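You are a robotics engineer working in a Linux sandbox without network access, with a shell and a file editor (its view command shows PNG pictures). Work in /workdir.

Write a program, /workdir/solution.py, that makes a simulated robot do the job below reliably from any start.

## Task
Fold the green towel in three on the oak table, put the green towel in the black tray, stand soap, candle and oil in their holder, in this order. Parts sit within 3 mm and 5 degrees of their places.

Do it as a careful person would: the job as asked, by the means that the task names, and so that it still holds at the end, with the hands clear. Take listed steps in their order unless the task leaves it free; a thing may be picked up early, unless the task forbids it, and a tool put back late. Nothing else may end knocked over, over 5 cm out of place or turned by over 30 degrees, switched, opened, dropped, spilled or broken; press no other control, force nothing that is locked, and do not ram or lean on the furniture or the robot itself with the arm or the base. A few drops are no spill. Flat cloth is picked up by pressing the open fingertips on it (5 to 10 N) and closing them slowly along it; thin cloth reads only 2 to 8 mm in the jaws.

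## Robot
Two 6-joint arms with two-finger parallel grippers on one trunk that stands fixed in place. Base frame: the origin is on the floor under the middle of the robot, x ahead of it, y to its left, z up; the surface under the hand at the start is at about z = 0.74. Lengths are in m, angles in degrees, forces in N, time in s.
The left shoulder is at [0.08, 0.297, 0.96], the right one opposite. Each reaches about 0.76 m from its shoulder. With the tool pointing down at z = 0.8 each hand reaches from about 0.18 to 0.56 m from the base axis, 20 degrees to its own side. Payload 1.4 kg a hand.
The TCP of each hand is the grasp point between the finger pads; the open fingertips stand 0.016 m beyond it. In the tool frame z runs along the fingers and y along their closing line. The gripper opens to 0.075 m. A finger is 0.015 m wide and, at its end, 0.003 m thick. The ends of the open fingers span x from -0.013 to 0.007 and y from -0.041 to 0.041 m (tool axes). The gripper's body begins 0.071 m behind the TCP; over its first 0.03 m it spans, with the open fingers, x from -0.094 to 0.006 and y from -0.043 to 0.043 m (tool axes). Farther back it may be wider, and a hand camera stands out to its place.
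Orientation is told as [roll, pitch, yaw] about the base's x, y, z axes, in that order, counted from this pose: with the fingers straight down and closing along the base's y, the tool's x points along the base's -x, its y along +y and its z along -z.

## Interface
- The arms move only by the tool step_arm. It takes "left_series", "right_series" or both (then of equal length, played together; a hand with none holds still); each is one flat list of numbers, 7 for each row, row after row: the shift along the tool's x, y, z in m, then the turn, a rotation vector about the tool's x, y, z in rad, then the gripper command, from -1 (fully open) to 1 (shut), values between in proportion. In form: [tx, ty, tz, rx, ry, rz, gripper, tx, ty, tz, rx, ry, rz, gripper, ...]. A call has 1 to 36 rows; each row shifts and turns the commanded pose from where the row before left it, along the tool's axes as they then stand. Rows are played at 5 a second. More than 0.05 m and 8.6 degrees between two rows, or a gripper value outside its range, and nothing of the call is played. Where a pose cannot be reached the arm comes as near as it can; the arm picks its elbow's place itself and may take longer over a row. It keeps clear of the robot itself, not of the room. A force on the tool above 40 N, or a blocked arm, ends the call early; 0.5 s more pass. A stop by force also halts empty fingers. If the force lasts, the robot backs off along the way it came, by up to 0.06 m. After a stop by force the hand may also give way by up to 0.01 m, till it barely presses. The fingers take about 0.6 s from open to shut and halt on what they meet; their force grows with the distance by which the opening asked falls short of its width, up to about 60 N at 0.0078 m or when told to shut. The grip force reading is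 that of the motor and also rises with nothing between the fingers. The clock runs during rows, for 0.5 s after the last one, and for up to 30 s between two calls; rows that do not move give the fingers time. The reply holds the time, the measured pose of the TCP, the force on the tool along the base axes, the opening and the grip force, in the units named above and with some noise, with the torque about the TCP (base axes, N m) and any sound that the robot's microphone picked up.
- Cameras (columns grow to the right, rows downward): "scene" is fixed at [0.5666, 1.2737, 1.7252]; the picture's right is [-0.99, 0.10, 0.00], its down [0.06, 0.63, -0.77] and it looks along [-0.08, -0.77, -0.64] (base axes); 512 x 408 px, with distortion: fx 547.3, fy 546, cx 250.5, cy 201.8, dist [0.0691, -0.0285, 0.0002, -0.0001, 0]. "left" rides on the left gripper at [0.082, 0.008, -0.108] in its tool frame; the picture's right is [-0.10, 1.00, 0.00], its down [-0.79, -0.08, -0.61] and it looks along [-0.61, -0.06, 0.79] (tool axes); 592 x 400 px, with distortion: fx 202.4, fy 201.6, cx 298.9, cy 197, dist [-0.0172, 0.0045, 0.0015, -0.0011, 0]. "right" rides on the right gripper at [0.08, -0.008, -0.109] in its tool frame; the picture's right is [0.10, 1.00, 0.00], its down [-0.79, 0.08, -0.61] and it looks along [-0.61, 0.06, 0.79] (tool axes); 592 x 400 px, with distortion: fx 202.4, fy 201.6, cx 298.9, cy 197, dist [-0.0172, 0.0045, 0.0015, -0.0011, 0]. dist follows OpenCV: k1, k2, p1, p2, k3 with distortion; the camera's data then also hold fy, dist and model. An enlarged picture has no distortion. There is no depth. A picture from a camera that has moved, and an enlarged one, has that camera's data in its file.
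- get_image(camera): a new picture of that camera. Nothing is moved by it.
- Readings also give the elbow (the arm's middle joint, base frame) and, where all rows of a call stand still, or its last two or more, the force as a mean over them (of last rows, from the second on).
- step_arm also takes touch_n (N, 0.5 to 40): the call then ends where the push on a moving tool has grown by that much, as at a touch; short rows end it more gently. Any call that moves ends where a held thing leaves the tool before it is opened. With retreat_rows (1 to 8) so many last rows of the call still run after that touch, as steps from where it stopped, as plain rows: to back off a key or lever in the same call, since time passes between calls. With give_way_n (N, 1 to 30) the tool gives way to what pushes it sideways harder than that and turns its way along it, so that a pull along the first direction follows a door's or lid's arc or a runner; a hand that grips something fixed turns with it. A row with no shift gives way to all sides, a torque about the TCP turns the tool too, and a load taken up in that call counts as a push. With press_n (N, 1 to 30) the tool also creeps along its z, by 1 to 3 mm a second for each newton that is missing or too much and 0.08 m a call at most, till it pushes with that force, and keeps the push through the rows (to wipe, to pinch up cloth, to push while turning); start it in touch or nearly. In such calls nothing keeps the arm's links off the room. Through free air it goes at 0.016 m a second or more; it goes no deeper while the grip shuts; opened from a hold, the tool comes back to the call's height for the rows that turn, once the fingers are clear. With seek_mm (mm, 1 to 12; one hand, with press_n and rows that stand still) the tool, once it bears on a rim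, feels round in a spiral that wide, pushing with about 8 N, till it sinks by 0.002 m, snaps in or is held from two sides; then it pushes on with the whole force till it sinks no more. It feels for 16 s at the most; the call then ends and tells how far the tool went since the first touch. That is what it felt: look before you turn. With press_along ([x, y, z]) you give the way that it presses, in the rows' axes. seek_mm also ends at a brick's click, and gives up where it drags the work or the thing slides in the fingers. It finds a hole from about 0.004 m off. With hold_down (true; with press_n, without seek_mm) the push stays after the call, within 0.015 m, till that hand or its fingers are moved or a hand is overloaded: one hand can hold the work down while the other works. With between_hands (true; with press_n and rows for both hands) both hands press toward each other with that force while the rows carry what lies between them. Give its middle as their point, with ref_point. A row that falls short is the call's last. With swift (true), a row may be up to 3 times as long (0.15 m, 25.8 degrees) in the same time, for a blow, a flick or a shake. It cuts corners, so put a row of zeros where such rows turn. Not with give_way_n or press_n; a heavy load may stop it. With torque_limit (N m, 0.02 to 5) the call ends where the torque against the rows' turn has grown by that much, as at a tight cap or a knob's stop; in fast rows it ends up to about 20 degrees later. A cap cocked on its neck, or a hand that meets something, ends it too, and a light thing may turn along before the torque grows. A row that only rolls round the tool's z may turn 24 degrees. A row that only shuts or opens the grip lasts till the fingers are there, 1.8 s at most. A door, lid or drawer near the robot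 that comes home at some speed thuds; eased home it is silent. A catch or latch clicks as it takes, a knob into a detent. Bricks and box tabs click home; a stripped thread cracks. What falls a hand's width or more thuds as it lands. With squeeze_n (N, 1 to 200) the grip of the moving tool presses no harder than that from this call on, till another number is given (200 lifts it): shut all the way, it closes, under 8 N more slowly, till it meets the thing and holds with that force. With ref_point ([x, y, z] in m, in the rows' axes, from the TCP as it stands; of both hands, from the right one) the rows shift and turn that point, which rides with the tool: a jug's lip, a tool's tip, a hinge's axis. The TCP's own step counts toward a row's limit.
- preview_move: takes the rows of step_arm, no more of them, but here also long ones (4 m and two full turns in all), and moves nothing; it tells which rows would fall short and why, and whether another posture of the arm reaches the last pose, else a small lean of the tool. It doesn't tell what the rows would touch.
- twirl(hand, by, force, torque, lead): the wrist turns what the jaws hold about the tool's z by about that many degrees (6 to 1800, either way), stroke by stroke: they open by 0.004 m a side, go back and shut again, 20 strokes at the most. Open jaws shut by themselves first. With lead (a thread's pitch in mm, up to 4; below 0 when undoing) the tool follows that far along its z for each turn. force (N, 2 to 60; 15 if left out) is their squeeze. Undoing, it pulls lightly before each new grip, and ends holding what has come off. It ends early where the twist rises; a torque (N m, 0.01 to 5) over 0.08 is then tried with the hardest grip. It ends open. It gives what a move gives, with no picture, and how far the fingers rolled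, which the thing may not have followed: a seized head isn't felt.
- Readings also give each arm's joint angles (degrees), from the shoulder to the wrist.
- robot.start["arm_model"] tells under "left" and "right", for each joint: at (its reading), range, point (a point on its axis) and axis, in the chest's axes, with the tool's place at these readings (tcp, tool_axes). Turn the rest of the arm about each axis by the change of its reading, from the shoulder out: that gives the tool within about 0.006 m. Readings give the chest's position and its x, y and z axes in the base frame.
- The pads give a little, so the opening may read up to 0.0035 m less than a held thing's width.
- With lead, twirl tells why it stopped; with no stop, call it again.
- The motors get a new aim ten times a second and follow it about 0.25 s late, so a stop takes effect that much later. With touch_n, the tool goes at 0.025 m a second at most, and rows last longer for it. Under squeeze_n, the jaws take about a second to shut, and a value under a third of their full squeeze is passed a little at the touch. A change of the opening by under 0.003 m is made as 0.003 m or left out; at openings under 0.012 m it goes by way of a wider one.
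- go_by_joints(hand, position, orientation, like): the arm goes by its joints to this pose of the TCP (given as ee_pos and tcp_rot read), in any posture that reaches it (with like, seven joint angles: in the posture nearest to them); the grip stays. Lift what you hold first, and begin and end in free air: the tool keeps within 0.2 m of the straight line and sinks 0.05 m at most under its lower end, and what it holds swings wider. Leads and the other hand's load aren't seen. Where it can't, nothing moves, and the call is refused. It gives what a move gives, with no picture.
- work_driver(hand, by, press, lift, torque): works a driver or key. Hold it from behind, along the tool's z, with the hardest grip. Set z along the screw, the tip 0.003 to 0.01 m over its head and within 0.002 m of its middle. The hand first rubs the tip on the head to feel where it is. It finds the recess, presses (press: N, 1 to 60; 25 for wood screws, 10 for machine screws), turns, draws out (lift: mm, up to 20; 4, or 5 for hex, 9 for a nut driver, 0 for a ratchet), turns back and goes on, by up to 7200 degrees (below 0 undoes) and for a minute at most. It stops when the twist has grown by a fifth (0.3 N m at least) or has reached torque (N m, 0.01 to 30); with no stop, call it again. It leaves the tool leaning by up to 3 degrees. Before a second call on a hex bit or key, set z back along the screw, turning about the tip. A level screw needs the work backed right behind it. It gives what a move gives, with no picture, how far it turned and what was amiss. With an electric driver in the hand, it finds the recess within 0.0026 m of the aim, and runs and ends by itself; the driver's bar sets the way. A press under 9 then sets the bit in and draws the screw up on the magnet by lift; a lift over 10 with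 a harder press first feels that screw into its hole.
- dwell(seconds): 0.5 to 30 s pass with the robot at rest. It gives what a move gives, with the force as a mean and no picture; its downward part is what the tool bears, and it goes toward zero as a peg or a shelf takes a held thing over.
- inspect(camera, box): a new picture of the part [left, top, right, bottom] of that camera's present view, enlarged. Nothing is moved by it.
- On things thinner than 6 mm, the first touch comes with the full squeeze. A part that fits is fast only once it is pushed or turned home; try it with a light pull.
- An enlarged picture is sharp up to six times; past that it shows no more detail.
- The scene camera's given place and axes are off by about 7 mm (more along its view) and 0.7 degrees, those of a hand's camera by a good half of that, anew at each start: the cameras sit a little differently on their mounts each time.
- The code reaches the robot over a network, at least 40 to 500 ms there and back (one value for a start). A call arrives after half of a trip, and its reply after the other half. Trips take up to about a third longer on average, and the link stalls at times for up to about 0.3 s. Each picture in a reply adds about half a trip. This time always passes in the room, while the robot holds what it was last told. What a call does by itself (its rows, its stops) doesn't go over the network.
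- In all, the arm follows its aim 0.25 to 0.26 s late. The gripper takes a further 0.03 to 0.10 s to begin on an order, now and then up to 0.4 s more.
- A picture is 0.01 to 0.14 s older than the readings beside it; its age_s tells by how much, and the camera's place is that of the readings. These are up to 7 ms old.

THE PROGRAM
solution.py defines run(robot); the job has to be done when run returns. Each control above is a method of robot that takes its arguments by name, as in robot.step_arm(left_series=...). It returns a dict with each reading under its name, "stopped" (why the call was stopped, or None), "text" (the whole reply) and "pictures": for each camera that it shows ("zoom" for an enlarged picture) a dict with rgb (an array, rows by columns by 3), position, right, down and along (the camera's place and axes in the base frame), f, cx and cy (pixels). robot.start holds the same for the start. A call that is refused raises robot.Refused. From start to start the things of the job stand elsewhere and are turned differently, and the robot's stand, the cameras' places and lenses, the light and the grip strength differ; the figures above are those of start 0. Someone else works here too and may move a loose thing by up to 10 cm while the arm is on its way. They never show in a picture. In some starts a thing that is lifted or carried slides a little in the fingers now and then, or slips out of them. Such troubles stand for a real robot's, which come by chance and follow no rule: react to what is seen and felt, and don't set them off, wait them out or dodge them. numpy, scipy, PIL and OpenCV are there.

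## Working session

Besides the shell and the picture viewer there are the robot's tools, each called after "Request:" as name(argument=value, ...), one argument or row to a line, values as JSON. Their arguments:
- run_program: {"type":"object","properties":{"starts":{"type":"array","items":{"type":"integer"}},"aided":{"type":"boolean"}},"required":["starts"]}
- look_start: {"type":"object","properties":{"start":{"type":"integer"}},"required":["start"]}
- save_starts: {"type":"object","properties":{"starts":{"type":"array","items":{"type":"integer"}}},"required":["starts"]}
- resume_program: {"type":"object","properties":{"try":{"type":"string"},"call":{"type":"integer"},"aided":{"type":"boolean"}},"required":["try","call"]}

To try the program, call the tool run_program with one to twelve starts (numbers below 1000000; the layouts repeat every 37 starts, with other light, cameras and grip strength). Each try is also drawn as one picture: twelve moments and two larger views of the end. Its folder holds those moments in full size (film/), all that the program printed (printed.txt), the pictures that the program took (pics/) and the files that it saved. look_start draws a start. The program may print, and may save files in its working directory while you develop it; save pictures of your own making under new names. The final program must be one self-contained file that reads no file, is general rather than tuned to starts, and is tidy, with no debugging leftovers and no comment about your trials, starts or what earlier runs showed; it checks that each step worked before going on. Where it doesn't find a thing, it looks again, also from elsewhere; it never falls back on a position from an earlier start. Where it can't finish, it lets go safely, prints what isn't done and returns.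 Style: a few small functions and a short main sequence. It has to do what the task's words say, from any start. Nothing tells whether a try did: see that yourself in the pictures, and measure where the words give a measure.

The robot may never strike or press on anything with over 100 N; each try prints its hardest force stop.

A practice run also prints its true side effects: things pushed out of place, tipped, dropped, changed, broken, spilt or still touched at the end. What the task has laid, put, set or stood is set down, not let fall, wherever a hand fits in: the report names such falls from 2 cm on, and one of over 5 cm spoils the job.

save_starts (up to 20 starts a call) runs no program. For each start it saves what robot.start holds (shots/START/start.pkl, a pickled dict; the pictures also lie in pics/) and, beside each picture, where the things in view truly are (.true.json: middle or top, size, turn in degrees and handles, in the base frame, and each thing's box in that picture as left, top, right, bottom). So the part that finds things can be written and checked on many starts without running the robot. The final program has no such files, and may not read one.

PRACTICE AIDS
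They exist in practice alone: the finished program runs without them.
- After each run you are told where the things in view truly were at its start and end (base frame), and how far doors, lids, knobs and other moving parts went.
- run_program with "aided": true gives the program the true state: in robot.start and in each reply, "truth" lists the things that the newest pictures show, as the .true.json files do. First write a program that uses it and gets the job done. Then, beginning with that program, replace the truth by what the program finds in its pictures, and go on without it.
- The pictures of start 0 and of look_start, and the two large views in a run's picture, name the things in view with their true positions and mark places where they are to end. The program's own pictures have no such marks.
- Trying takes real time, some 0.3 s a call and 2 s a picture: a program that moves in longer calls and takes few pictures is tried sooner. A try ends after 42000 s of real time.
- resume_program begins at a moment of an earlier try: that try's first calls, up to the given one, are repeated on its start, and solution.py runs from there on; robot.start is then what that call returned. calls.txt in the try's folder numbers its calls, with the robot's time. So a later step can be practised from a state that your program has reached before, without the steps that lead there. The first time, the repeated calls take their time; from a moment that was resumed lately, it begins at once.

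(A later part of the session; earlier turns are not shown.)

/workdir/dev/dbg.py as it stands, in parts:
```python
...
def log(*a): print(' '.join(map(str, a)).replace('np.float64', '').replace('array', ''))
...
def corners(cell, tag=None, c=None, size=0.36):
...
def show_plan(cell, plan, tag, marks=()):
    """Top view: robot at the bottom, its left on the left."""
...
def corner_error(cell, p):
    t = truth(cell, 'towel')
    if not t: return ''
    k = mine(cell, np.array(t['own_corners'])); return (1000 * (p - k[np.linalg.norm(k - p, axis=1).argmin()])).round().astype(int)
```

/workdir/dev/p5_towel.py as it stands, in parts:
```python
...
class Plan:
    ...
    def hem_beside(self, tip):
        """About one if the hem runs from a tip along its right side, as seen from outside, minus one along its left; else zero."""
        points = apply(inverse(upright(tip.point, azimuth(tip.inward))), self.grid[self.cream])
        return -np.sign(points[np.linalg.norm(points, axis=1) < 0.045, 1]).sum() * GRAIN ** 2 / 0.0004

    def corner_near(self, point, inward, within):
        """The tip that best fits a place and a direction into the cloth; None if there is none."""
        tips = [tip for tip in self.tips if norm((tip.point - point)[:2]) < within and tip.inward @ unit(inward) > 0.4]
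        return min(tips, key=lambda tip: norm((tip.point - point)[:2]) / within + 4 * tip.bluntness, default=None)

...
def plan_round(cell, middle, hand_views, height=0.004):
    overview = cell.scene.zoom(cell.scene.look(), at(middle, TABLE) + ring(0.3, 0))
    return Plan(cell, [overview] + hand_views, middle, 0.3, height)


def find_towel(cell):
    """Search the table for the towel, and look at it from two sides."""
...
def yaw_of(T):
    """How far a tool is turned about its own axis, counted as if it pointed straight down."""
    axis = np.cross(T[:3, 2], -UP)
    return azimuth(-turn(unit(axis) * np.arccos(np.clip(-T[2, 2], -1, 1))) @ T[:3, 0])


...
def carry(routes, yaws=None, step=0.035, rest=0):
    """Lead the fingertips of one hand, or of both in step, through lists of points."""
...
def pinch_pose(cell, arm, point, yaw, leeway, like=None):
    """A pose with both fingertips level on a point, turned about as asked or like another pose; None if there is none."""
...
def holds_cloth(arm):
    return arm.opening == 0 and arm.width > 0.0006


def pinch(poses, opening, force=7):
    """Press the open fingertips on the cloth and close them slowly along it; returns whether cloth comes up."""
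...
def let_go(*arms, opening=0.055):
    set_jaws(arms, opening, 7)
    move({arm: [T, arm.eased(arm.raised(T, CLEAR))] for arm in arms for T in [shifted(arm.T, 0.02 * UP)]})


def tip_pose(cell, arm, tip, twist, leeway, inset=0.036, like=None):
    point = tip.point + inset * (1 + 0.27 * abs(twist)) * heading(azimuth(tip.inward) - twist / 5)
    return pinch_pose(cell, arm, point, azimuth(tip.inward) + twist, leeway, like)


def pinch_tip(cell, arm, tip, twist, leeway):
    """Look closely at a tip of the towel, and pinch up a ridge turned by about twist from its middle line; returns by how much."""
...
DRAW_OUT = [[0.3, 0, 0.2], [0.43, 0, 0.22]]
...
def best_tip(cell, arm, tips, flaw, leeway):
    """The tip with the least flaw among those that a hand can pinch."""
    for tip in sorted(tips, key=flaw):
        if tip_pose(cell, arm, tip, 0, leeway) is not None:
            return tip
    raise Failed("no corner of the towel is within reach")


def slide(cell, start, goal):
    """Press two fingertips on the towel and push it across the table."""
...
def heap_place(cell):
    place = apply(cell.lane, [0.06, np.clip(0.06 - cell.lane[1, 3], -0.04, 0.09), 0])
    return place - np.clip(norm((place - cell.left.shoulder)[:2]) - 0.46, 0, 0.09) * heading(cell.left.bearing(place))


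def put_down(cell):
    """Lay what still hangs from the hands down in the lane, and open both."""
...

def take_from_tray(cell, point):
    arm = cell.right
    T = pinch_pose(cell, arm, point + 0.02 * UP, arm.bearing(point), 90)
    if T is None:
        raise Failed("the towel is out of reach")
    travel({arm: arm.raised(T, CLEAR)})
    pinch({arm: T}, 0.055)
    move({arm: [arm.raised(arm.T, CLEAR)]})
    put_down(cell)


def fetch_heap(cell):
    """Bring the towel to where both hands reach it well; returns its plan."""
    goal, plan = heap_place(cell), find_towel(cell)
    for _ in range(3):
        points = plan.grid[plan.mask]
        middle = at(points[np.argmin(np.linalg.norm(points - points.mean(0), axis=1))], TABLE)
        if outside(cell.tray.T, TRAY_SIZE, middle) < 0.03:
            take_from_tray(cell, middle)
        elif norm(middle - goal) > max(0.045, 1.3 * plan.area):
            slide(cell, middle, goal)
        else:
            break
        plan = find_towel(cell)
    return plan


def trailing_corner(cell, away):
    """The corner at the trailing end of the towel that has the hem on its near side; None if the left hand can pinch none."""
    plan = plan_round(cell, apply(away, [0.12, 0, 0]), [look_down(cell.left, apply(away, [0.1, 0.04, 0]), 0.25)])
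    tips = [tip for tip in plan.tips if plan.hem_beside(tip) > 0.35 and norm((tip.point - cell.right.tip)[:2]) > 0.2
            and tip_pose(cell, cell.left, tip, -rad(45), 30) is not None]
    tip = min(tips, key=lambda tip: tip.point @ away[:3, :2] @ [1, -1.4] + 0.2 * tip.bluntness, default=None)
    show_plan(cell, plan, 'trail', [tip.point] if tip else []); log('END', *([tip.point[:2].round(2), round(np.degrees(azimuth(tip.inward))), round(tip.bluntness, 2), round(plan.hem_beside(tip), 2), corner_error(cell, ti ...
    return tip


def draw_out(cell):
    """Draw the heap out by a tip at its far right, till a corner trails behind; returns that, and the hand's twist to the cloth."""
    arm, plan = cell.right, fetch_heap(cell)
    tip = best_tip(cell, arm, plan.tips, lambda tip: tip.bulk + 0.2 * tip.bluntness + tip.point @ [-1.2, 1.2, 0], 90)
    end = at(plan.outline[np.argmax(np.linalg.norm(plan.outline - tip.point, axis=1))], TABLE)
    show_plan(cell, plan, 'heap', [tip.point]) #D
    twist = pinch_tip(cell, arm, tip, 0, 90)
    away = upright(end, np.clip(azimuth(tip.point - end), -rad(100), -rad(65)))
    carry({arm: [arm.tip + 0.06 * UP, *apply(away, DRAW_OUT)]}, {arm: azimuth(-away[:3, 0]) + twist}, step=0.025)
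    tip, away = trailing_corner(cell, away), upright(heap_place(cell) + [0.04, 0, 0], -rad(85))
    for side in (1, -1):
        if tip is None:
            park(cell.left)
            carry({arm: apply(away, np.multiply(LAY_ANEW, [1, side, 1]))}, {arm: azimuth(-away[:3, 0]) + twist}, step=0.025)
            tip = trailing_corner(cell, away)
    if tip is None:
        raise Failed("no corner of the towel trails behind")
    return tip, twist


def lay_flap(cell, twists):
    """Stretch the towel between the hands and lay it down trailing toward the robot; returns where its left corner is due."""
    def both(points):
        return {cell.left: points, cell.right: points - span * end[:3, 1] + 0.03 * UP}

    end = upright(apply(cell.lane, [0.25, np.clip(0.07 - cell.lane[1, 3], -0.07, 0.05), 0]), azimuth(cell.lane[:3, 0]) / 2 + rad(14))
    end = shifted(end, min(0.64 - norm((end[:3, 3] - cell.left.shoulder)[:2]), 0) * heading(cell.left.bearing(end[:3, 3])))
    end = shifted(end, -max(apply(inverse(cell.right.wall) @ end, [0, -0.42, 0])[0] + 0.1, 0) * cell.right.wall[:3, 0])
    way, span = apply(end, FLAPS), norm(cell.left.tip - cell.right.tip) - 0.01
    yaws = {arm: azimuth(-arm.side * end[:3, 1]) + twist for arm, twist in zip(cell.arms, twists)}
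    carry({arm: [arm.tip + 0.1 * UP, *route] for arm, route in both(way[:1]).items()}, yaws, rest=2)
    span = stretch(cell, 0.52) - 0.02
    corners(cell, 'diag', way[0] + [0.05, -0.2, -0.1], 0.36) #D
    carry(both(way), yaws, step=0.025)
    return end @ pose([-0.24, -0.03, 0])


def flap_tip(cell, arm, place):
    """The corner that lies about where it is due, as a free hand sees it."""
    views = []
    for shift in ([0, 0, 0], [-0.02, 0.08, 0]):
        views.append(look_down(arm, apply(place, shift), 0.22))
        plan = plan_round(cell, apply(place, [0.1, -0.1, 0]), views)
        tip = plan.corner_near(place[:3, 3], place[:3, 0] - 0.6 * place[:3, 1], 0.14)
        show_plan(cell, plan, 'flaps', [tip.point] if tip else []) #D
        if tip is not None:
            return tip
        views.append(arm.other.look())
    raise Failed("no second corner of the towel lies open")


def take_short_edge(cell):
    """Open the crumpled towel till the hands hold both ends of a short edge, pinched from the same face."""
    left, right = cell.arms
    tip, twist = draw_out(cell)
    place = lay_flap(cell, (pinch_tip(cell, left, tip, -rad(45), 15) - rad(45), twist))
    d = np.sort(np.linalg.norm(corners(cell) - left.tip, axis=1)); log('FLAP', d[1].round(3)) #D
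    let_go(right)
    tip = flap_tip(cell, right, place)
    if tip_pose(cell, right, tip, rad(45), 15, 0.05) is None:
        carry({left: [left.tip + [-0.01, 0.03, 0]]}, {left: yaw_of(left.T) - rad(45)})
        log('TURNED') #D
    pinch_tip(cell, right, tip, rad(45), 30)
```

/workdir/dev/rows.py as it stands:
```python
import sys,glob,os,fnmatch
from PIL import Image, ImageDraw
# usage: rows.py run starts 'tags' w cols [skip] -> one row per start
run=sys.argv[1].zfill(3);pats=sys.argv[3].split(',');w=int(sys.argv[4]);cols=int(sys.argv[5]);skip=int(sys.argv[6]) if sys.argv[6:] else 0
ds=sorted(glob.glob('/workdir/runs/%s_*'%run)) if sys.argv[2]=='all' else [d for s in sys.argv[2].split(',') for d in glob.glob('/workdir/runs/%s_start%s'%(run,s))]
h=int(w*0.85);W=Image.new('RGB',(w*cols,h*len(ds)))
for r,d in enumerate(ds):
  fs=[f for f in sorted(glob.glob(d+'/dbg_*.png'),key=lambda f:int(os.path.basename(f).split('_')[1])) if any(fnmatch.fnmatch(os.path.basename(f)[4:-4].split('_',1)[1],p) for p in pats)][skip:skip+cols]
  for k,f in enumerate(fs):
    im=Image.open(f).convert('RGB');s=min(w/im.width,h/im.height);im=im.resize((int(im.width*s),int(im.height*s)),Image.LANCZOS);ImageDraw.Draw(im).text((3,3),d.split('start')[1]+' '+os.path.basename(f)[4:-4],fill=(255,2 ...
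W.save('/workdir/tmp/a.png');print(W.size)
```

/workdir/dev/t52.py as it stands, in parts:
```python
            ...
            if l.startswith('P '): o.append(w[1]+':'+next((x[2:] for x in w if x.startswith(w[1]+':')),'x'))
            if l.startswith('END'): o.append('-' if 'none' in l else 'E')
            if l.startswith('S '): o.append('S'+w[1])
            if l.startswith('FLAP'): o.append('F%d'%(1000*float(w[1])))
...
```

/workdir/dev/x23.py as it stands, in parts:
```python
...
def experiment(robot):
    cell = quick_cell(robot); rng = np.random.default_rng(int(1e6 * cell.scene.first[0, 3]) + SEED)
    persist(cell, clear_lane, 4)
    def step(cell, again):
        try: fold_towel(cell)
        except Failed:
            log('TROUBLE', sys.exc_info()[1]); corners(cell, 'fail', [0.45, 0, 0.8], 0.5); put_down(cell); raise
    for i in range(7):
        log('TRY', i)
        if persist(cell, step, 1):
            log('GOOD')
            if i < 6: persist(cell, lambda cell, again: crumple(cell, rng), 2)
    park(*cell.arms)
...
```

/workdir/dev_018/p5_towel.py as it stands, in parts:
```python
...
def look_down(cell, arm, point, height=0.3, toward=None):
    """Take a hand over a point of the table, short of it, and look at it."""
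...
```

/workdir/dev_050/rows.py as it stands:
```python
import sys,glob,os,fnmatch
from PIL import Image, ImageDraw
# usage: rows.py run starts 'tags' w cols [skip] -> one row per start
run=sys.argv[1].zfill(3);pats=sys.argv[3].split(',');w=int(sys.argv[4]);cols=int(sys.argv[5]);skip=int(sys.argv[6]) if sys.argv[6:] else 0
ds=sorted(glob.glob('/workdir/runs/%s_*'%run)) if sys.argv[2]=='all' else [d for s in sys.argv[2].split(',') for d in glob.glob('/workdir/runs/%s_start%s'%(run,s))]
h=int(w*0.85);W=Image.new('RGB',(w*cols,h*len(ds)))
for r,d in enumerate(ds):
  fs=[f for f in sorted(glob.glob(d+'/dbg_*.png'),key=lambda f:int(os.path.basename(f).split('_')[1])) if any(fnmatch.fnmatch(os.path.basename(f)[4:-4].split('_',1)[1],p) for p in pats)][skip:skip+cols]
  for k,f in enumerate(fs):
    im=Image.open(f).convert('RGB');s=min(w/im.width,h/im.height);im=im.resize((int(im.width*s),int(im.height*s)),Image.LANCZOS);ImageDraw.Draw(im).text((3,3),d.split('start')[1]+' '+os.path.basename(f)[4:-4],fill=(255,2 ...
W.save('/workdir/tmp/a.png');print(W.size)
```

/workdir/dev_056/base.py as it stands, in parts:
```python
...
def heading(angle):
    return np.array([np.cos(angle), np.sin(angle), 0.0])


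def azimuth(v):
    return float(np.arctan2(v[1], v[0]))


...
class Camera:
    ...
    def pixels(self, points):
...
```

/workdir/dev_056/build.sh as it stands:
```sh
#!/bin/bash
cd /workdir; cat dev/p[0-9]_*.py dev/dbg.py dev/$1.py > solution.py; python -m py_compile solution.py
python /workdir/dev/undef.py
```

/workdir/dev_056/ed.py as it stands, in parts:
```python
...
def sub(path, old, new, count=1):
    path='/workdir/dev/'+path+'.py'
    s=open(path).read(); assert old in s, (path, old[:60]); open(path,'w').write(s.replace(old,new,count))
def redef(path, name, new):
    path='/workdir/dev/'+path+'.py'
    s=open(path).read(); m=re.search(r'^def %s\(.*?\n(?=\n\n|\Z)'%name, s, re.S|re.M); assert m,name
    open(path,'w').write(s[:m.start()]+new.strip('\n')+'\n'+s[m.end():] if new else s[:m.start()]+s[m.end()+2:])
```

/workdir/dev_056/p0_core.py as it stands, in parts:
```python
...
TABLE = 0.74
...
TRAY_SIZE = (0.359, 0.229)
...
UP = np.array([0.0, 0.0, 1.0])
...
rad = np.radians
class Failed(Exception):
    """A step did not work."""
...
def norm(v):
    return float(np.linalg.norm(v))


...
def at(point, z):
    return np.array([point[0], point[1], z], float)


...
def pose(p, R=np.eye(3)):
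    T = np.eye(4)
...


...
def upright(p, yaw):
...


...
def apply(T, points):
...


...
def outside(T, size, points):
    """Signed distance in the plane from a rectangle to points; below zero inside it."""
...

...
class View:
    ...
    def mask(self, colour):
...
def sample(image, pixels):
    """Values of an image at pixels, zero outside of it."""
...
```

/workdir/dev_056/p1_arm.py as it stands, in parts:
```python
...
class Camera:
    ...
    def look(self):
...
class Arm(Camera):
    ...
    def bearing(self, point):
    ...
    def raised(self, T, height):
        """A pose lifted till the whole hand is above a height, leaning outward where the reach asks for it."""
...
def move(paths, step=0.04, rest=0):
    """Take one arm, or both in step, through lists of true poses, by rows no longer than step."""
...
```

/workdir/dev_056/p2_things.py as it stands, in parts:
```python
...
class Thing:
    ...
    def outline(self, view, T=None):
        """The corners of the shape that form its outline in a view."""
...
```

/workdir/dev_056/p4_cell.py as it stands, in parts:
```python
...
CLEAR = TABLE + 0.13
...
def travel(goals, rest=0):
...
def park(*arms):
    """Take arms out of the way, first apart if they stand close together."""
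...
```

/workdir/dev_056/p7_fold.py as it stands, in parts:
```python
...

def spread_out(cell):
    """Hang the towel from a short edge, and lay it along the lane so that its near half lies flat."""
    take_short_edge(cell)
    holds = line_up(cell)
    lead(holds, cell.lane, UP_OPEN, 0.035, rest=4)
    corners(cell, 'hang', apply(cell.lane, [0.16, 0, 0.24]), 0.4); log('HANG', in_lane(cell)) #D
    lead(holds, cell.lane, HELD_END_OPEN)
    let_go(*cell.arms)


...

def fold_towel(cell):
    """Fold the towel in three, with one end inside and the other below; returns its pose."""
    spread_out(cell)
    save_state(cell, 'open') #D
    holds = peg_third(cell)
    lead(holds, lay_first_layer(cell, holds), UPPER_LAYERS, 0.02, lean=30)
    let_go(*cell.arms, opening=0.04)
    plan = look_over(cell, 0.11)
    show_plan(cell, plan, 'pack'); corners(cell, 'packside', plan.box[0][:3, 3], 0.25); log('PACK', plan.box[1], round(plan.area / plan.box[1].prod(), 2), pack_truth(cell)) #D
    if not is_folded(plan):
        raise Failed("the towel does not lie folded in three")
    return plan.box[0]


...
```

```bash
cd /workdir/dev; python - <<'EOF'
from ed import *
import re
s=open('p5_towel.py').read()
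s=re.sub(r'    def hem_beside.*?\n\n', '', s, count=1, flags=re.S)
s=re.sub(r'LAY_ANEW = .*\n', '', s)
open('p5_towel.py','w').write(s)
s=open('dbg.py').read()
s=re.sub(r"    for tip in plan.tips: cv2.putText\(im, '%d' % \(10 \* plan.hem_beside.*\n", '', s); open('dbg.py','w').write(s)
redef('p5_towel','take_from_tray','''
def take_from_tray(cell, points):
    arm = cell.right
    T = next((T for point in points[::10][:60] for T in [pinch_pose(cell, arm, point + 0.02 * UP, arm.bearing(point), 90)] if T is not None), None)
    if T is None:
        raise Failed("the towel is out of reach")
    travel({arm: arm.raised(T, CLEAR)})
    pinch({arm: T}, 0.055)
    move({arm: [arm.raised(arm.T, CLEAR)]})
    put_down(cell)
''')
redef('p5_towel','fetch_heap','''
def fetch_heap(cell):
    """Bring the towel to where both hands reach it well; returns its plan."""
    goal, plan = heap_place(cell), find_towel(cell)
    for _ in range(3):
        points = plan.grid[::3, ::3][plan.mask[::3, ::3]]
        points = points[np.argsort(np.linalg.norm(points - points.mean(0), axis=1))]
        free = points[outside(cell.tray.T, TRAY_SIZE, points) > 0.045]
        if len(free) < len(points) / 4:
            take_from_tray(cell, points)
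        elif norm(points[0] - goal) > max(0.045, 1.3 * plan.area):
            slide(cell, free[0], goal)
        else:
            break
        plan = find_towel(cell)
    return plan
''')
redef('p5_towel','trailing_corner','''
def pinch_trailing(cell, arm, away, bias):
    """Pinch the tip that trails behind where the towel was drawn away, by some bias a far one; returns the hand's twist to the cloth."""
    plan = plan_round(cell, apply(away, [0.12, 0, 0]), [look_down(arm, apply(away, [0.1, 0.04 * arm.side, 0]), 0.25)])
    tip = best_tip(cell, arm, plan.tips, lambda tip: tip.point @ away[:3, :2] @ [1, -bias] + 0.2 * tip.bluntness, 90)
    show_plan(cell, plan, 'trail', [tip.point]); log('END', tip.point[:2].round(2), round(np.degrees(azimuth(tip.inward))), round(tip.bluntness, 2), corner_error(cell, tip.point)) #D
    return pinch_tip(cell, arm, tip, 0, 90) if arm is cell.right else pinch_tip(cell, arm, tip, -rad(45), 15) - rad(45)
''')
redef('p5_towel','draw_out','''
def draw_out(cell):
    """Draw the heap out by a tip at its far right; returns the way that it went, and the hand's twist to the cloth."""
    arm, plan = cell.right, fetch_heap(cell)
    tip = best_tip(cell, arm, plan.tips, lambda tip: tip.bulk + 0.2 * tip.bluntness + tip.point @ [-1.2, 1.2, 0], 90)
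    end = at(plan.outline[np.argmax(np.linalg.norm(plan.outline - tip.point, axis=1))], TABLE)
    show_plan(cell, plan, 'heap', [tip.point]) #D
    twist = pinch_tip(cell, arm, tip, 0, 90)
    away = upright(end, np.clip(azimuth(tip.point - end), -rad(100), -rad(65)))
    carry({arm: [arm.tip + 0.06 * UP, *apply(away, DRAW_OUT)]}, {arm: azimuth(-away[:3, 0]) + twist}, step=0.025)
    return away, twist


def hanging_length(cell, arm):
    view, drops = cell.scene.look(), np.arange(0.2, 0.56, 0.01)
    points = arm.tip - drops[:, None, None] * UP + np.outer(np.linspace(-0.1, 0.1, 41), view.T[:3, 0])
    return drops[(sample(view.mask("towel"), view.pixels(points)) > 0.5).any(1)].max(initial=0.2)


def take_lowest(cell, arm, twist):
    """Let the towel hang from the other hand, lower it, and pinch the corner that comes down first; returns the twist to it."""
    holder, place = arm.other, apply(cell.lane, [0.1, 0.08 * arm.side, 0])
    place += min(0.56 - norm((place - holder.shoulder)[:2]), 0) * heading(holder.bearing(place))
    away = upright(place, azimuth(cell.lane[:3, 0]) + holder.side * rad(85))
    if holds_cloth(arm):
        let_go(arm)
    park(arm)
    yaws = {holder: azimuth(-away[:3, 0]) + twist}
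    carry({holder: [at(holder.tip, TABLE + 0.35), apply(away, [0, 0, 0.58])]}, yaws, rest=10)
    length = hanging_length(cell, holder)
    corners(cell, 'dangle', holder.tip - 0.28 * UP, 0.42); log('LONG', round(length, 2), (holder.tip[2] - corners(cell)[:, 2]).round(2)) #D
    carry({holder: apply(away, [[0, 0, length + 0.02], [0.28, 0, max(length - 0.25, 0.08)]])}, yaws, step=0.025)
    if not holds_cloth(holder):
        raise Failed("the towel slipped out of the fingers")
    return pinch_trailing(cell, arm, away, 0)
''')
sub('p5_towel','returns where its left corner is due."""','returns the pose of its left end."""')
sub('p5_towel','for arm, twist in zip(cell.arms, twists)}','for arm, twist in twists.items()}')
sub('p5_towel','    return end @ pose([-0.24, -0.03, 0])','    return end')
redef('p5_towel','flap_tip','''
def flap_tip(cell, end):
    """The corner at the other end of the short edge that the left hand holds; None if it does not lie open."""
    places, views = [end @ upright(0, swing) @ pose([-0.24, -0.03, 0]) for swing in (0, rad(30))], []
    for shift in ([0, 0, 0], [-0.02, 0.08, 0]):
        views.append(look_down(cell.right, apply(places[0], shift), 0.22))
        plan = plan_round(cell, apply(places[0], [0.1, -0.1, 0]), views)
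        tips = [plan.corner_near(T[:3, 3], T[:3, 0] - 0.6 * T[:3, 1], within) for T, within in zip(places, (0.14, 0.1))]
        show_plan(cell, plan, 'flaps', [tip.point for tip in tips if tip][:1]) #D
        if any(tips):
            return tips[0] or tips[1]
        views.append(cell.left.look())
    return None
''')
redef('p5_towel','take_short_edge','''
def take_short_edge(cell, again):
    """Open the crumpled towel, hand over hand if need be, till the hands hold both ends of a short edge."""
    left, right = cell.arms
    away, twist = draw_out(cell)
    twists = {right: twist, left: take_lowest(cell, left, twist) if again else pinch_trailing(cell, left, away, 1.4)}
    for takers in ([right] * again, [right], [right, left, right]):
        for arm in takers:
            twists[arm] = take_lowest(cell, arm, twists[arm.other])
        end = lay_flap(cell, twists)
        d = np.sort(np.linalg.norm(corners(cell) - left.tip, axis=1)); log('FLAP', d[1].round(3)) #D
        let_go(right)
        tip = flap_tip(cell, end)
        if cell.extra.pop('spoil', 0): continue #D
        if tip and tip_pose(cell, right, tip, rad(45), 15, 0.05) is None:
            carry({left: [left.tip + [-0.01, 0.03, 0]]}, {left: yaw_of(left.T) - rad(45)})
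            log('TURNED') #D
        if tip and norm(tip.point - left.tip) > 0.17 and tip_pose(cell, right, tip, rad(45), 45) is not None:
            pinch_tip(cell, right, tip, rad(45), 30)
            return
    raise Failed("no second corner of the towel lies open")
''')
sub('p7_fold','def spread_out(cell):','def spread_out(cell, again):')
sub('p7_fold','take_short_edge(cell)','take_short_edge(cell, again)')
sub('p7_fold','def fold_towel(cell):','def fold_towel(cell, again):')
sub('p7_fold','    spread_out(cell)','    spread_out(cell, again)')
sub('p9_main','fold_towel(cell)','fold_towel(cell, again)')
s=open('x23.py').read().replace('try: fold_towel(cell)','try: fold_towel(cell, i > 0)').replace('for i in range(7)',"cell.extra['spoil'] = 1\n    for i in range(4)").replace('i < 6','i < 3')
open('x24.py','w').write(s)
s=open('t52.py').read().replace("            if l.startswith('S ')","            if l.startswith('LONG'): o.append('L%d/%d'%(100*float(w[1]),100*max(map(float,re.findall(r'-?[\\d.]+',l[l.index('['):])))))\n            if l.startswith('S ')").replace("            if l.startswith('END'): o.append('-' if 'none' in l else 'E')\n","")
open('t52.py','w').write(s)
EOF
./build.sh x24; cat ../runs/05[0-7]*/log.txt | grep ^LANE | sort | uniq -c | tr -s ' ' | tr '\n' ';' | sed 's/LANE//g'
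```

```text
 2  [ 0.3 -0.18] 0; 3  [ 0.3 -0.26] 0; 2  [ 0.3 -0.27] 0; 3  [ 0.32 -0.14] 0; 2  [ 0.33 -0.02] 0; 3  [ 0.33 -0.03] 0; 2  [ 0.33 -0.04] 0; 5  [ 0.33 -0.05] 0; 2  [ 0.33 -0.06] 0; 1  [ 0.35 -0.04] 0; 2  [ 0.35 -0.09] 0; 2  [ 0.37 -0.03] 0; 12  [ 0.37 -0.1 ] 0; 2  [ 0.37 -0.11] 5; 2  [ 0.38 -0.03] 0; 1  [ 0.38 -0.04] 0; 9  [ 0.38 -0.11] 5; 2  [ 0.4 -0.04] 0; 2  [0.33 0. ] 0; 2  [0.35 0.02] 0;
```

Request:
run_program(
  starts=[407,408,409,410,411,412,413,414,416,417,418,208],
  aided=true,
)

```text
start 407: the program ran to its end; ended at 880 s after 422 calls; force stops 0; side effects: none; picture: runs/058_start407/film.png
truly, at the start (base frame, m): green towel middle [0.533, 0.028, 0.769], its own corners [[0.424, 0.092, 0.748], [0.53, 0.085, 0.743], [0.664, -0.047, 0.743], [0.528, 0.089, 0.75]], 19% lying open; oak table top [0.585, -0.03, 0.74], turned 90.0 degrees; guest tray top [0.511, -0.305, 0.745], turned -101.0 degrees; stone holder middle [0.608, 0.336, 0.755], turned -162.0 degrees; guest soap middle [0.3, 0.351, 0.77], turned -65.0 degrees; votive candle middle [0.37, 0.362, 0.767], turned -71.0 degrees; bath oil middle [0.349, 0.174, 0.782], turned -77.0 degrees; black tray middle [0.511, -0.305, 0.751], turned -101.0 degrees
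truly, at the end (base frame, m): green towel middle [0.395, 0.115, 0.759], its own corners [[0.432, 0.102, 0.743], [0.409, 0.005, 0.75], [0.385, 0.043, 0.775], [0.331, 0.026, 0.763]], 25% lying open; oak table top [0.585, -0.03, 0.74], turned 90.0 degrees; guest tray top [0.511, -0.305, 0.745], turned -101.0 degrees; stone holder middle [0.608, 0.336, 0.755], turned -162.0 degrees; guest soap middle [0.3, 0.351, 0.77], turned -65.0 degrees; votive candle middle [0.37, 0.362, 0.767], turned -71.0 degrees; bath oil middle [0.452, 0.3, 0.782], turned -47.0 degrees

start 408: the program ran to its end; ended at 891 s after 454 calls; force stops 0; side effects: none; picture: runs/058_start408/film.png
truly, at the start (base frame, m): green towel middle [0.487, -0.124, 0.762], its own corners [[0.392, -0.044, 0.748], [0.483, -0.071, 0.743], [0.611, -0.223, 0.743], [0.501, -0.063, 0.742]], 27% lying open; oak table top [0.535, -0.08, 0.74], turned 90.0 degrees; guest tray top [0.424, -0.363, 0.745], turned -96.0 degrees; stone holder middle [0.586, 0.298, 0.755], turned -123.0 degrees; guest soap middle [0.436, 0.41, 0.77], turned -66.0 degrees; votive candle middle [0.318, 0.108, 0.767], turned 79.0 degrees; bath oil middle [0.351, 0.379, 0.782], turned 115.0 degrees; black tray middle [0.424, -0.363, 0.751], turned -96.0 degrees
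truly, at the end (base frame, m): green towel middle [0.465, -0.043, 0.749], its own corners [[0.534, -0.193, 0.75], [0.535, 0.104, 0.753], [0.387, 0.108, 0.743], [0.38, -0.188, 0.743]], 34% lying open; oak table top [0.535, -0.08, 0.74], turned 90.0 degrees; guest tray top [0.424, -0.363, 0.745], turned -96.0 degrees; stone holder middle [0.586, 0.298, 0.755], turned -123.0 degrees; guest soap middle [0.436, 0.41, 0.77], turned -66.0 degrees; votive candle middle [0.435, 0.224, 0.767], turned 112.0 degrees; bath oil middle [0.351, 0.379, 0.782], turned 115.0 degrees

start 409: the program ran to its end; ended at 1134 s after 538 calls; force stops 0; side effects: none; picture: runs/058_start409/film.png
truly, at the start (base frame, m): green towel middle [0.449, -0.256, 0.768], its own corners [[0.366, -0.158, 0.749], [0.45, -0.19, 0.743], [0.549, -0.366, 0.745], [0.5, -0.192, 0.743]], 20% lying open; oak table top [0.485, -0.23, 0.74], turned 90.0 degrees; guest tray top [0.483, -0.527, 0.745], turned -81.0 degrees; stone holder middle [0.495, 0.221, 0.755], turned 19.0 degrees; guest soap middle [0.361, 0.308, 0.77], turned 167.0 degrees; votive candle middle [0.221, 0.019, 0.767], turned 157.0 degrees; bath oil middle [0.31, 0.051, 0.782], turned 117.0 degrees; black tray middle [0.483, -0.527, 0.751], turned -81.0 degrees
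truly, at the end (base frame, m): green towel middle [0.466, -0.06, 0.75], its own corners [[0.525, -0.212, 0.749], [0.54, 0.083, 0.749], [0.392, 0.092, 0.743], [0.379, -0.205, 0.746]], 36% lying open; oak table top [0.485, -0.23, 0.74], turned 90.0 degrees; guest tray top [0.483, -0.527, 0.745], turned -81.0 degrees; stone holder middle [0.495, 0.221, 0.755], turned 19.0 degrees; guest soap middle [0.361, 0.308, 0.77], turned 167.0 degrees; votive candle middle [0.243, 0.224, 0.767], turned 168.0 degrees; bath oil middle [0.338, 0.219, 0.782], turned 146.0 degrees

start 410: the program ran to its end; ended at 827 s after 462 calls; force stops 0; side effects: none; picture: runs/058_start410/film.png
truly, at the start (base frame, m): green towel middle [0.495, 0.007, 0.765], its own corners [[0.396, 0.096, 0.749], [0.494, 0.068, 0.743], [0.59, -0.105, 0.757], [0.513, 0.061, 0.745]], 22% lying open; oak table top [0.585, -0.03, 0.74], turned 90.0 degrees; guest tray top [0.56, -0.461, 0.745], turned -98.0 degrees; stone holder middle [0.607, 0.215, 0.755], turned 162.0 degrees; guest soap middle [0.36, 0.471, 0.77], turned -100.0 degrees; votive candle middle [0.47, 0.422, 0.767], turned 140.0 degrees; bath oil middle [0.326, 0.18, 0.782], turned 167.0 degrees
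truly, at the end (base frame, m): green towel middle [0.463, -0.146, 0.751], its own corners [[0.33, -0.037, 0.743], [0.582, -0.059, 0.743], [0.522, -0.233, 0.743], [0.652, -0.19, 0.743]], 45% lying open; oak table top [0.585, -0.03, 0.74], turned 90.0 degrees; guest tray top [0.56, -0.461, 0.745], turned -98.0 degrees; stone holder middle [0.607, 0.215, 0.755], turned 162.0 degrees; guest soap middle [0.36, 0.471, 0.77], turned -100.0 degrees; votive candle middle [0.47, 0.422, 0.767], turned 140.0 degrees; bath oil middle [0.326, 0.18, 0.782], turned 167.0 degrees

start 411: the program ran to its end; ended at 967 s after 534 calls; force stops 0; side effects: none; picture: runs/058_start411/film.png
truly, at the start (base frame, m): green towel middle [0.45, -0.233, 0.769], its own corners [[0.353, -0.155, 0.745], [0.444, -0.173, 0.743], [0.565, -0.335, 0.743], [0.446, -0.179, 0.75]], 18% lying open; oak table top [0.485, -0.23, 0.74], turned 90.0 degrees; guest tray top [0.391, -0.51, 0.745], turned -76.0 degrees; stone holder middle [0.61, 0.078, 0.755], turned 145.0 degrees; guest soap middle [0.4, 0.297, 0.77], turned -114.0 degrees; votive candle middle [0.356, 0.04, 0.767], turned -137.0 degrees; bath oil middle [0.227, 0.203, 0.782], turned -74.0 degrees; black tray middle [0.391, -0.51, 0.751], turned -76.0 degrees
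truly, at the end (base frame, m): green towel middle [0.362, -0.055, 0.756], its own corners [[0.341, -0.045, 0.804], [0.304, -0.123, 0.743], [0.424, -0.044, 0.743], [0.352, -0.168, 0.743]], 32% lying open; oak table top [0.485, -0.23, 0.74], turned 90.0 degrees; guest tray top [0.391, -0.51, 0.745], turned -76.0 degrees; stone holder middle [0.61, 0.078, 0.755], turned 145.0 degrees; guest soap middle [0.4, 0.297, 0.77], turned -114.0 degrees; votive candle middle [0.434, 0.144, 0.767], turned -117.0 degrees; bath oil middle [0.227, 0.203, 0.782], turned -74.0 degrees; black pebble middle [0.31, 0.631, 0.748], turned -93.0 degrees

start 412: the program ran to its end; ended at 1372 s after 618 calls; force stops 0; side effects: none; picture: runs/058_start412/film.png
truly, at the start (base frame, m): green towel middle [0.397, -0.396, 0.767], its own corners [[0.334, -0.284, 0.748], [0.423, -0.357, 0.743], [0.445, -0.537, 0.747], [0.429, -0.342, 0.748]], 21% lying open; oak table top [0.485, -0.33, 0.74], turned 90.0 degrees; guest tray top [0.355, -0.763, 0.745], turned -83.0 degrees; stone holder middle [0.618, -0.02, 0.755], turned 7.0 degrees; guest soap middle [0.258, 0.164, 0.77], turned -63.0 degrees; votive candle middle [0.42, 0.029, 0.767], turned 154.0 degrees; bath oil middle [0.253, 0.029, 0.782], turned 84.0 degrees; black pebble middle [0.31, 0.531, 0.748], turned -93.0 degrees; red pebble middle [0.395, 0.538, 0.749], turned -95.0 degrees; candle cup middle [0.48, 0.53, 0.746], turned 90.0 degrees; candle cup middle [0.48, 0.61, 0.746], turned 90.0 degrees; grey pebble middle [0.311, 0.674, 0.749], turned -86.0 degrees; white pebble middle [0.394, 0.685, 0.748], turned -84.0 degrees; tea light middle [0.555, 0.61, 0.748], turned 90.0 degrees; yellow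 pebble middle [0.48, 0.706, 0.748], turned -88.0 degrees
truly, at the end (base frame, m): green towel middle [0.492, -0.255, 0.747], its own corners [[0.541, -0.42, 0.744], [0.501, -0.123, 0.743], [0.335, -0.133, 0.775], [0.308, -0.376, 0.743]], 63% lying open; oak table top [0.485, -0.33, 0.74], turned 90.0 degrees; guest tray top [0.355, -0.763, 0.745], turned -83.0 degrees; stone holder middle [0.618, -0.02, 0.755], turned 7.0 degrees; guest soap middle [0.258, 0.164, 0.77], turned -63.0 degrees; votive candle middle [0.352, 0.076, 0.767], turned 176.0 degrees; bath oil middle [0.444, 0.14, 0.782], turned 112.0 degrees; black pebble middle [0.31, 0.531, 0.748], turned -93.0 degrees; grey pebble middle [0.311, 0.674, 0.749], turned -86.0 degrees

start 413: the program ran to its end; ended at 1174 s after 539 calls; force stops 0; side effects: none; picture: runs/058_start413/film.png
truly, at the start (base frame, m): green towel middle [0.605, -0.078, 0.766], its own corners [[0.525, 0.021, 0.75], [0.62, -0.018, 0.743], [0.687, -0.198, 0.746], [0.606, 0.013, 0.743]], 19% lying open; oak table top [0.635, -0.08, 0.74], turned 90.0 degrees; guest tray top [0.557, -0.501, 0.745], turned -88.0 degrees; stone holder middle [0.418, 0.226, 0.755], turned 162.0 degrees; guest soap middle [0.452, 0.429, 0.77], turned 35.0 degrees; votive candle middle [0.47, 0.349, 0.767], turned 36.0 degrees; bath oil middle [0.496, 0.116, 0.782], turned -87.0 degrees
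truly, at the end (base frame, m): green towel middle [0.555, -0.012, 0.752], its own corners [[0.48, 0.091, 0.743], [0.407, -0.179, 0.747], [0.626, -0.033, 0.743], [0.727, 0.076, 0.743]], 47% lying open; oak table top [0.635, -0.08, 0.74], turned 90.0 degrees; guest tray top [0.557, -0.501, 0.745], turned -88.0 degrees; stone holder middle [0.418, 0.226, 0.755], turned 162.0 degrees; guest soap middle [0.452, 0.429, 0.77], turned 35.0 degrees; votive candle middle [0.47, 0.349, 0.767], turned 36.0 degrees; bath oil middle [0.587, 0.216, 0.782], turned -68.0 degrees

start 414: the program ran to its end; ended at 735 s after 314 calls; force stops 0; side effects: none; picture: runs/058_start414/film.png
truly, at the start (base frame, m): green towel middle [0.499, -0.104, 0.767], its own corners [[0.389, -0.048, 0.748], [0.488, -0.049, 0.743], [0.633, -0.169, 0.743], [0.49, -0.038, 0.743]], 20% lying open; oak table top [0.535, -0.08, 0.74], turned 90.0 degrees; guest tray top [0.41, -0.38, 0.745], turned -78.0 degrees; stone holder middle [0.416, 0.319, 0.755], turned 80.0 degrees; guest soap middle [0.458, 0.11, 0.77], turned 178.0 degrees; votive candle middle [0.263, 0.16, 0.767], turned 29.0 degrees; bath oil middle [0.318, 0.295, 0.782], turned 87.0 degrees; black pebble middle [0.36, 0.781, 0.748], turned -93.0 degrees; black tray middle [0.41, -0.38, 0.751], turned -78.0 degrees; red pebble middle [0.445, 0.788, 0.749], turned -95.0 degrees
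truly, at the end (base frame, m): green towel middle [0.477, -0.001, 0.75], its own corners [[0.381, -0.027, 0.743], [0.342, -0.193, 0.744], [0.593, -0.016, 0.743], [0.568, 0.083, 0.743]], 58% lying open; oak table top [0.535, -0.08, 0.74], turned 90.0 degrees; guest tray top [0.41, -0.38, 0.745], turned -78.0 degrees; stone holder middle [0.416, 0.319, 0.755], turned 80.0 degrees; guest soap middle [0.564, 0.363, 0.77], turned -172.0 degrees; votive candle middle [0.528, 0.245, 0.767], turned 131.0 degrees; bath oil middle [0.318, 0.295, 0.782], turned 87.0 degrees

start 416: the program ran to its end; ended at 837 s after 440 calls; force stops 0; side effects: none; picture: runs/058_start416/film.png
truly, at the start (base frame, m): green towel middle [0.592, -0.071, 0.766], its own corners [[0.498, 0.009, 0.746], [0.585, -0.013, 0.743], [0.704, -0.171, 0.744], [0.615, -0.008, 0.743]], 20% lying open; oak table top [0.635, -0.08, 0.74], turned 90.0 degrees; guest tray top [0.53, -0.383, 0.745], turned -73.0 degrees; stone holder middle [0.739, 0.379, 0.755], turned -12.0 degrees; guest soap middle [0.537, 0.248, 0.77], turned 114.0 degrees; votive candle middle [0.373, 0.225, 0.767], turned -132.0 degrees; bath oil middle [0.512, 0.148, 0.782], turned -179.0 degrees
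truly, at the end (base frame, m): green towel middle [0.528, 0.012, 0.748], its own corners [[0.651, -0.033, 0.743], [0.593, 0.141, 0.743], [0.483, 0.055, 0.743], [0.371, -0.187, 0.743]], 62% lying open; oak table top [0.635, -0.08, 0.74], turned 90.0 degrees; guest tray top [0.53, -0.383, 0.745], turned -73.0 degrees; stone holder middle [0.739, 0.379, 0.755], turned -12.0 degrees; guest soap middle [0.537, 0.248, 0.77], turned 114.0 degrees; votive candle middle [0.373, 0.225, 0.767], turned -132.0 degrees; bath oil middle [0.461, 0.342, 0.782], turned 126.0 degrees

start 417: the program ran to its end; ended at 1253 s after 624 calls; force stops 0; side effects: none; picture: runs/058_start417/film.png
truly, at the start (base frame, m): green towel middle [0.401, -0.114, 0.768], its own corners [[0.36, 0.002, 0.743], [0.426, -0.079, 0.743], [0.443, -0.259, 0.744], [0.422, -0.063, 0.743]], 20% lying open; oak table top [0.535, -0.08, 0.74], turned 90.0 degrees; guest tray top [0.49, -0.521, 0.745], turned -82.0 degrees; stone holder middle [0.521, 0.131, 0.755], turned 88.0 degrees; guest soap middle [0.563, 0.295, 0.77], turned -6.0 degrees; votive candle middle [0.375, 0.419, 0.767], turned -61.0 degrees; bath oil middle [0.279, 0.32, 0.782], turned -113.0 degrees
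truly, at the end (base frame, m): green towel middle [0.426, -0.139, 0.749], its own corners [[0.343, 0.011, 0.743], [0.345, -0.287, 0.743], [0.476, -0.285, 0.749], [0.476, 0.012, 0.75]], 37% lying open; oak table top [0.535, -0.08, 0.74], turned 90.0 degrees; guest tray top [0.49, -0.521, 0.745], turned -82.0 degrees; stone holder middle [0.521, 0.131, 0.755], turned 88.0 degrees; guest soap middle [0.563, 0.295, 0.77], turned -6.0 degrees; votive candle middle [0.375, 0.419, 0.767], turned -61.0 degrees; bath oil middle [0.279, 0.32, 0.782], turned -113.0 degrees

start 418: the program ran to its end; ended at 1257 s after 691 calls; force stops 0; side effects: none; picture: runs/058_start418/film.png
truly, at the start (base frame, m): green towel middle [0.381, -0.141, 0.77], its own corners [[0.313, -0.024, 0.748], [0.411, -0.091, 0.743], [0.444, -0.27, 0.743], [0.434, -0.096, 0.753]], 19% lying open; oak table top [0.485, -0.13, 0.74], turned 90.0 degrees; guest tray top [0.46, -0.472, 0.745], turned -81.0 degrees; stone holder middle [0.561, 0.3, 0.755], turned -90.0 degrees; guest soap middle [0.314, 0.153, 0.77], turned 59.0 degrees; votive candle middle [0.432, 0.199, 0.767], turned -56.0 degrees; bath oil middle [0.393, 0.057, 0.782], turned -24.0 degrees; black tray middle [0.46, -0.472, 0.751], turned -81.0 degrees
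truly, at the end (base frame, m): green towel middle [0.442, -0.08, 0.748], its own corners [[0.649, -0.233, 0.744], [0.466, -0.221, 0.748], [0.454, -0.008, 0.76], [0.46, 0.047, 0.757]], 60% lying open; oak table top [0.485, -0.13, 0.74], turned 90.0 degrees; guest tray top [0.46, -0.472, 0.745], turned -81.0 degrees; stone holder middle [0.561, 0.3, 0.755], turned -90.0 degrees; guest soap middle [0.425, 0.307, 0.77], turned -178.0 degrees; votive candle middle [0.432, 0.199, 0.767], turned -56.0 degrees; bath oil middle [0.333, 0.221, 0.782], turned -4.0 degrees; black pebble middle [0.31, 0.731, 0.748], turned -93.0 degrees

start 208: the program ran to its end; ended at 749 s after 330 calls; force stops 0; side effects: none; picture: runs/058_start208/film.png
truly, at the start (base frame, m): green towel middle [0.461, -0.379, 0.766], its own corners [[0.346, -0.324, 0.747], [0.449, -0.325, 0.743], [0.585, -0.444, 0.744], [0.461, -0.332, 0.743]], 21% lying open; oak table top [0.485, -0.33, 0.74], turned 90.0 degrees; guest tray top [0.418, -0.668, 0.745], turned -106.0 degrees; stone holder middle [0.507, -0.05, 0.755], turned -3.0 degrees; guest soap middle [0.316, 0.039, 0.77], turned 68.0 degrees; votive candle middle [0.264, -0.177, 0.767], turned 121.0 degrees; bath oil middle [0.334, -0.046, 0.782], turned 57.0 degrees; black pebble middle [0.309, 0.531, 0.748], turned -93.0 degrees; red pebble middle [0.395, 0.538, 0.749], turned -95.0 degrees; candle cup middle [0.48, 0.53, 0.746], turned 90.0 degrees; candle cup middle [0.48, 0.61, 0.746], turned 90.0 degrees; grey pebble middle [0.31, 0.674, 0.749], turned -86.0 degrees; white pebble middle [0.394, 0.685, 0.748], turned -84.0 degrees; tea light middle [0.555, 0.61, 0.748], turned 90.0 degrees; yellow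 pebble middle [0.48, 0.706, 0.748], turned -88.0 degrees
truly, at the end (base frame, m): green towel middle [0.296, -0.129, 0.758], its own corners [[0.327, -0.061, 0.801], [0.359, -0.06, 0.743], [0.361, -0.159, 0.743], [0.389, -0.138, 0.743]], 30% lying open; oak table top [0.485, -0.33, 0.74], turned 90.0 degrees; guest tray top [0.418, -0.668, 0.745], turned -106.0 degrees; stone holder middle [0.507, -0.05, 0.755], turned -3.0 degrees; guest soap middle [0.4, 0.078, 0.77], turned 146.0 degrees; votive candle middle [0.282, 0.079, 0.767], turned 135.0 degrees; bath oil middle [0.425, 0.161, 0.782], turned 62.0 degrees
```

```bash
cd /workdir; python dev/t52.py 58 | cut -c1-260
```

```text
208 
    r:c2@39 l:c1@21 S392 F233 L50/50 r:c0@112 S302 F218 r:c2@37 S274 S266 NOTOPEN
    r:c3@37 L55/54 l:c1@38 L49/53 r:c2@158 S288 F152 L54/53 NO CORNER OF THE TOWEL IS WITHIN REACH ['STEP', 'FOLD@take_lowest/pinch_trailing
    r:c2@37 L55/51 l:x l:x l:x NOPINCH@take_lowest/pinch_trailing
    r:c0@39 L55/54 NO CORNER OF THE TOWEL IS WITHIN REACH ['STEP', 'FOLD@take_lowest/pinch_trailing
407 
    r:c2@38 l:c1@31 S425 F267 L54/51 r:x r:c3@41 S530 F262 r:c0@30 S233 S267 GOOD
    r:c3@40 L33/30 l:c0@75 L31/33 r:c3@48 S356 F228 r:c0@35 S213 S252 NOTOPEN
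    r:c0@23 L38/44 l:c3@28 L27/27 r:c0@44 S270 F155 r:c2@35 S215 S263 NOTOPEN
    r:c2@33 L41/49 NO CORNER OF THE TOWEL IS WITHIN REACH ['STEP', 'FOLD@take_lowest/pinch_trailing
408 
    r:c2@43 l:c1@26 S416 F182 L49/53 r:c3@16 S528 F275 r:c0@30 S247 S267 GOOD
    r:c1@13 L28/14 NO CORNER OF THE TOWEL IS WITHIN REACH ['STEP', 'FOLD@take_lowest/pinch_trailing
    r:c2@15 L45/48 l:c0@21 L51/47 r:x r:c2@41 S497 F266 r:c1@31 S225 S272 NOTOPEN
    r:c3@35 L32/40 l:c1@39 L47/50 r:c2@66 S437 F271 r:c0@30 S251 S270 GOOD
409 
    r:x r:c2@36 l:c1@29 S417 F212 L52/51 r:c2@42 S392 F260 r:c0@37 S223 S248 GOOD
    r:c0@22 L31/30 l:c1@26 L40/42 r:c2@28 S273 F260 r:c0@33 S227 S269 NOTFLAT
    r:c3@74 L55/48 l:c1@23 L44/48 r:c2@25 S241 F277 r:c0@37 S237 S260 NOTFLAT
    r:c3@25 L49/39 l:c1@28 L53/53 r:c3@46 S488 F265 r:c0@31 S226 S266 GOOD
410 
    r:c2@30 l:c1@32 S415 F217 L52/51 r:x r:c3@8 SLIP@stretch/part
    r:x r:c2@37 L49/49 l:c0@48 L49/48 r:c2@85 S400 F110 L50/48 A HAND DID NOT GET WHERE IT WAS SENT ['STEP', 'FOLD_T@pinch_trailing/pinch_tip
    r:c3@30 L51/48 l:c1@102 L42/44 r:c2@27 S464 F141 L45/45 r:x r:c0@150 S253 F118 r:c3@48 S269 S269 NOTOPEN
    r:c2@41 L53/56 l:c0@21 L43/46 r:c3@54 S410 F195 r:x r:c1@60 S205 S221 NOTOPEN
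411 
    r:c2@32 l:c1@26 S452 F264 L55/52 r:c3@37 SLIP@lay_flap/carry
    r:x r:c3@36 L49/53 l:c1@17 L53/50 r:x r:c3@37 S525 F281 r:c0@29 S250 S267 GOOD
    r:c0@26 L35/30 l:c2@27 L32/33 r:c3@24 S390 F240 r:c0@31 S208 S264 NOTOPEN
    r:c0@29 L49/52 l:c2@35 L50/50 r:c0@34 S532 F166 L50/50 r:c0@34 S527 F164 L51/50 r:c0@32 L53/54 l:x l:x l:x NOPINCH@take_lowest/pinch_trailing
412 
    r:c2@26 l:c1@28 S440 F227 L55/53 r:x r:c3@34 S524 F249 r:c0@25 S227 S269 GOOD
    r:c2@20 L31/39 NO CORNER OF THE TOWEL IS WITHIN REACH ['STEP', 'FOLD@take_lowest/pinch_trailing
    r:c0@76 L44/48 l:c2@40 L46/47 r:c0@66 S456 F91 L49/48 r:c0@87 S453 F117 L50/48 r:c1@42 L45/46 l:c3@36 L51/50 r:c0@31 r:c0@45 S522 F194 r:c3@25 S204 S221 NOTFLAT
    r:c1@22 L36/39 l:c2@40 L48/50 r:c0@46 S486 F201 L54/51 r:c0@31 S525 F223 r:c3@25 S203 S224 NOTFLAT
413 
    r:c2@32 l:c1@27 S432 F148 L55/46 r:c3@93 S476 F232 r:c0@60 S207 S246 GOOD
    r:c1@84 L25/28 SLIP@spread_out/take_short_edge
    r:c1@6 L37/34 l:c3@52 L46/36 r:c2@46 S398 F168 L48/37 r:c2@44 S399 F182 L43/39 r:c2@48 L42/49 l:c1@31 L31/30 r:c2@39 S317 F205 turned NOCORNER
    r:x r:c3@43 L53/55 l:c0@37 L46/41 r:c3@13 S453 F201 turned r:c1@30 S209 S227 NOTOPEN
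414 
    r:c2@35 l:c1@28 S412 F239 L53/52 r:c3@20 S421 F271 r:c0@33 S238 S260 GOOD
    r:c2@22 L23/25 l:x l:c0@93 L44/40 r:c2@33 S396 F250 r:c1@27 S220 S273 NOTFLAT
    REACH@draw_out/pinch_tip
    REACH@draw_out/pinch_tip
416 
    r:c2@23 l:c1@27 S432 F270 L48/52 r:c3@32 S533 F257 r:c0@29 S233 S268 GOOD
    r:c3@27 L26/22 l:c2@34 L39/38 r:c3@37 S268 F250 r:c1@47 S214 S250 NOTOPEN
    r:c0@35 L55/55 l:c2@32 L53/56 r:x r:x r:x NOPINCH@take_lowest/pinch_trailing
    r:c0@34 L55/51 l:c2@56 L34/42 r:c0@25 S398 F266 r:c3@29 S276 S276 NOTOPEN
417 
    r:c2@25 l:c1@37 S439 F160 L47/46 r:c3@95 S396 F250 r:c0@34 S226 S253 GOOD
    r:c0@78 L43/45 l:c2@41 L46/42 r:c0@33 S507 F171 L50/49 r:c0@45 S448 F162 L50/49 r:c1@50 L42/48 l:c2@19 L53/51 r:c0@35 S521 F262 r:c3@29 S227 S279 NOTFLAT
    r:c0@55 L38/44 l:c3@25 L30/28 r:x r:c1@32 S325 F217 turned r:c2@50 S182 S185 NOTOPEN
    r:c1@14 L44/45 l:c3@24 L48/54 r:c0@34 S431 F282 r:c2@30 S259 S271 GOOD
418 
    r:c2@33 l:c1@35 S430 F269 L54/52 r:c3@41 S452 F246 r:c0@39 S207 S248 NOTOPEN
    r:c3@16 L43/51 l:c1@36 L47/43 r:x r:c2@32 S490 F141 L47/44 r:c3@30 S408 F141 L48/44 r:c3@23 L40/41 l:c0@36 L50/50 r:x r:c2@38 S522 F245 r:c1@40 S216 S244 GOOD
    r:c0@18 L33/36 l:c2@22 L49/53 r:c0@36 S524 F253 r:c3@32 S222 S261 GOOD
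    r:c1@20 L36/42 l:c3@60 L49/48 r:c0@33 S454 F104 turned r:c1@126 S317 S315 NOTOPEN
8 12 6 36
```

```bash
cd /workdir; python dev/rows.py 58 407,409,411,413,416,417 dangle 210 8
```

```text
(1680, 1068)
```

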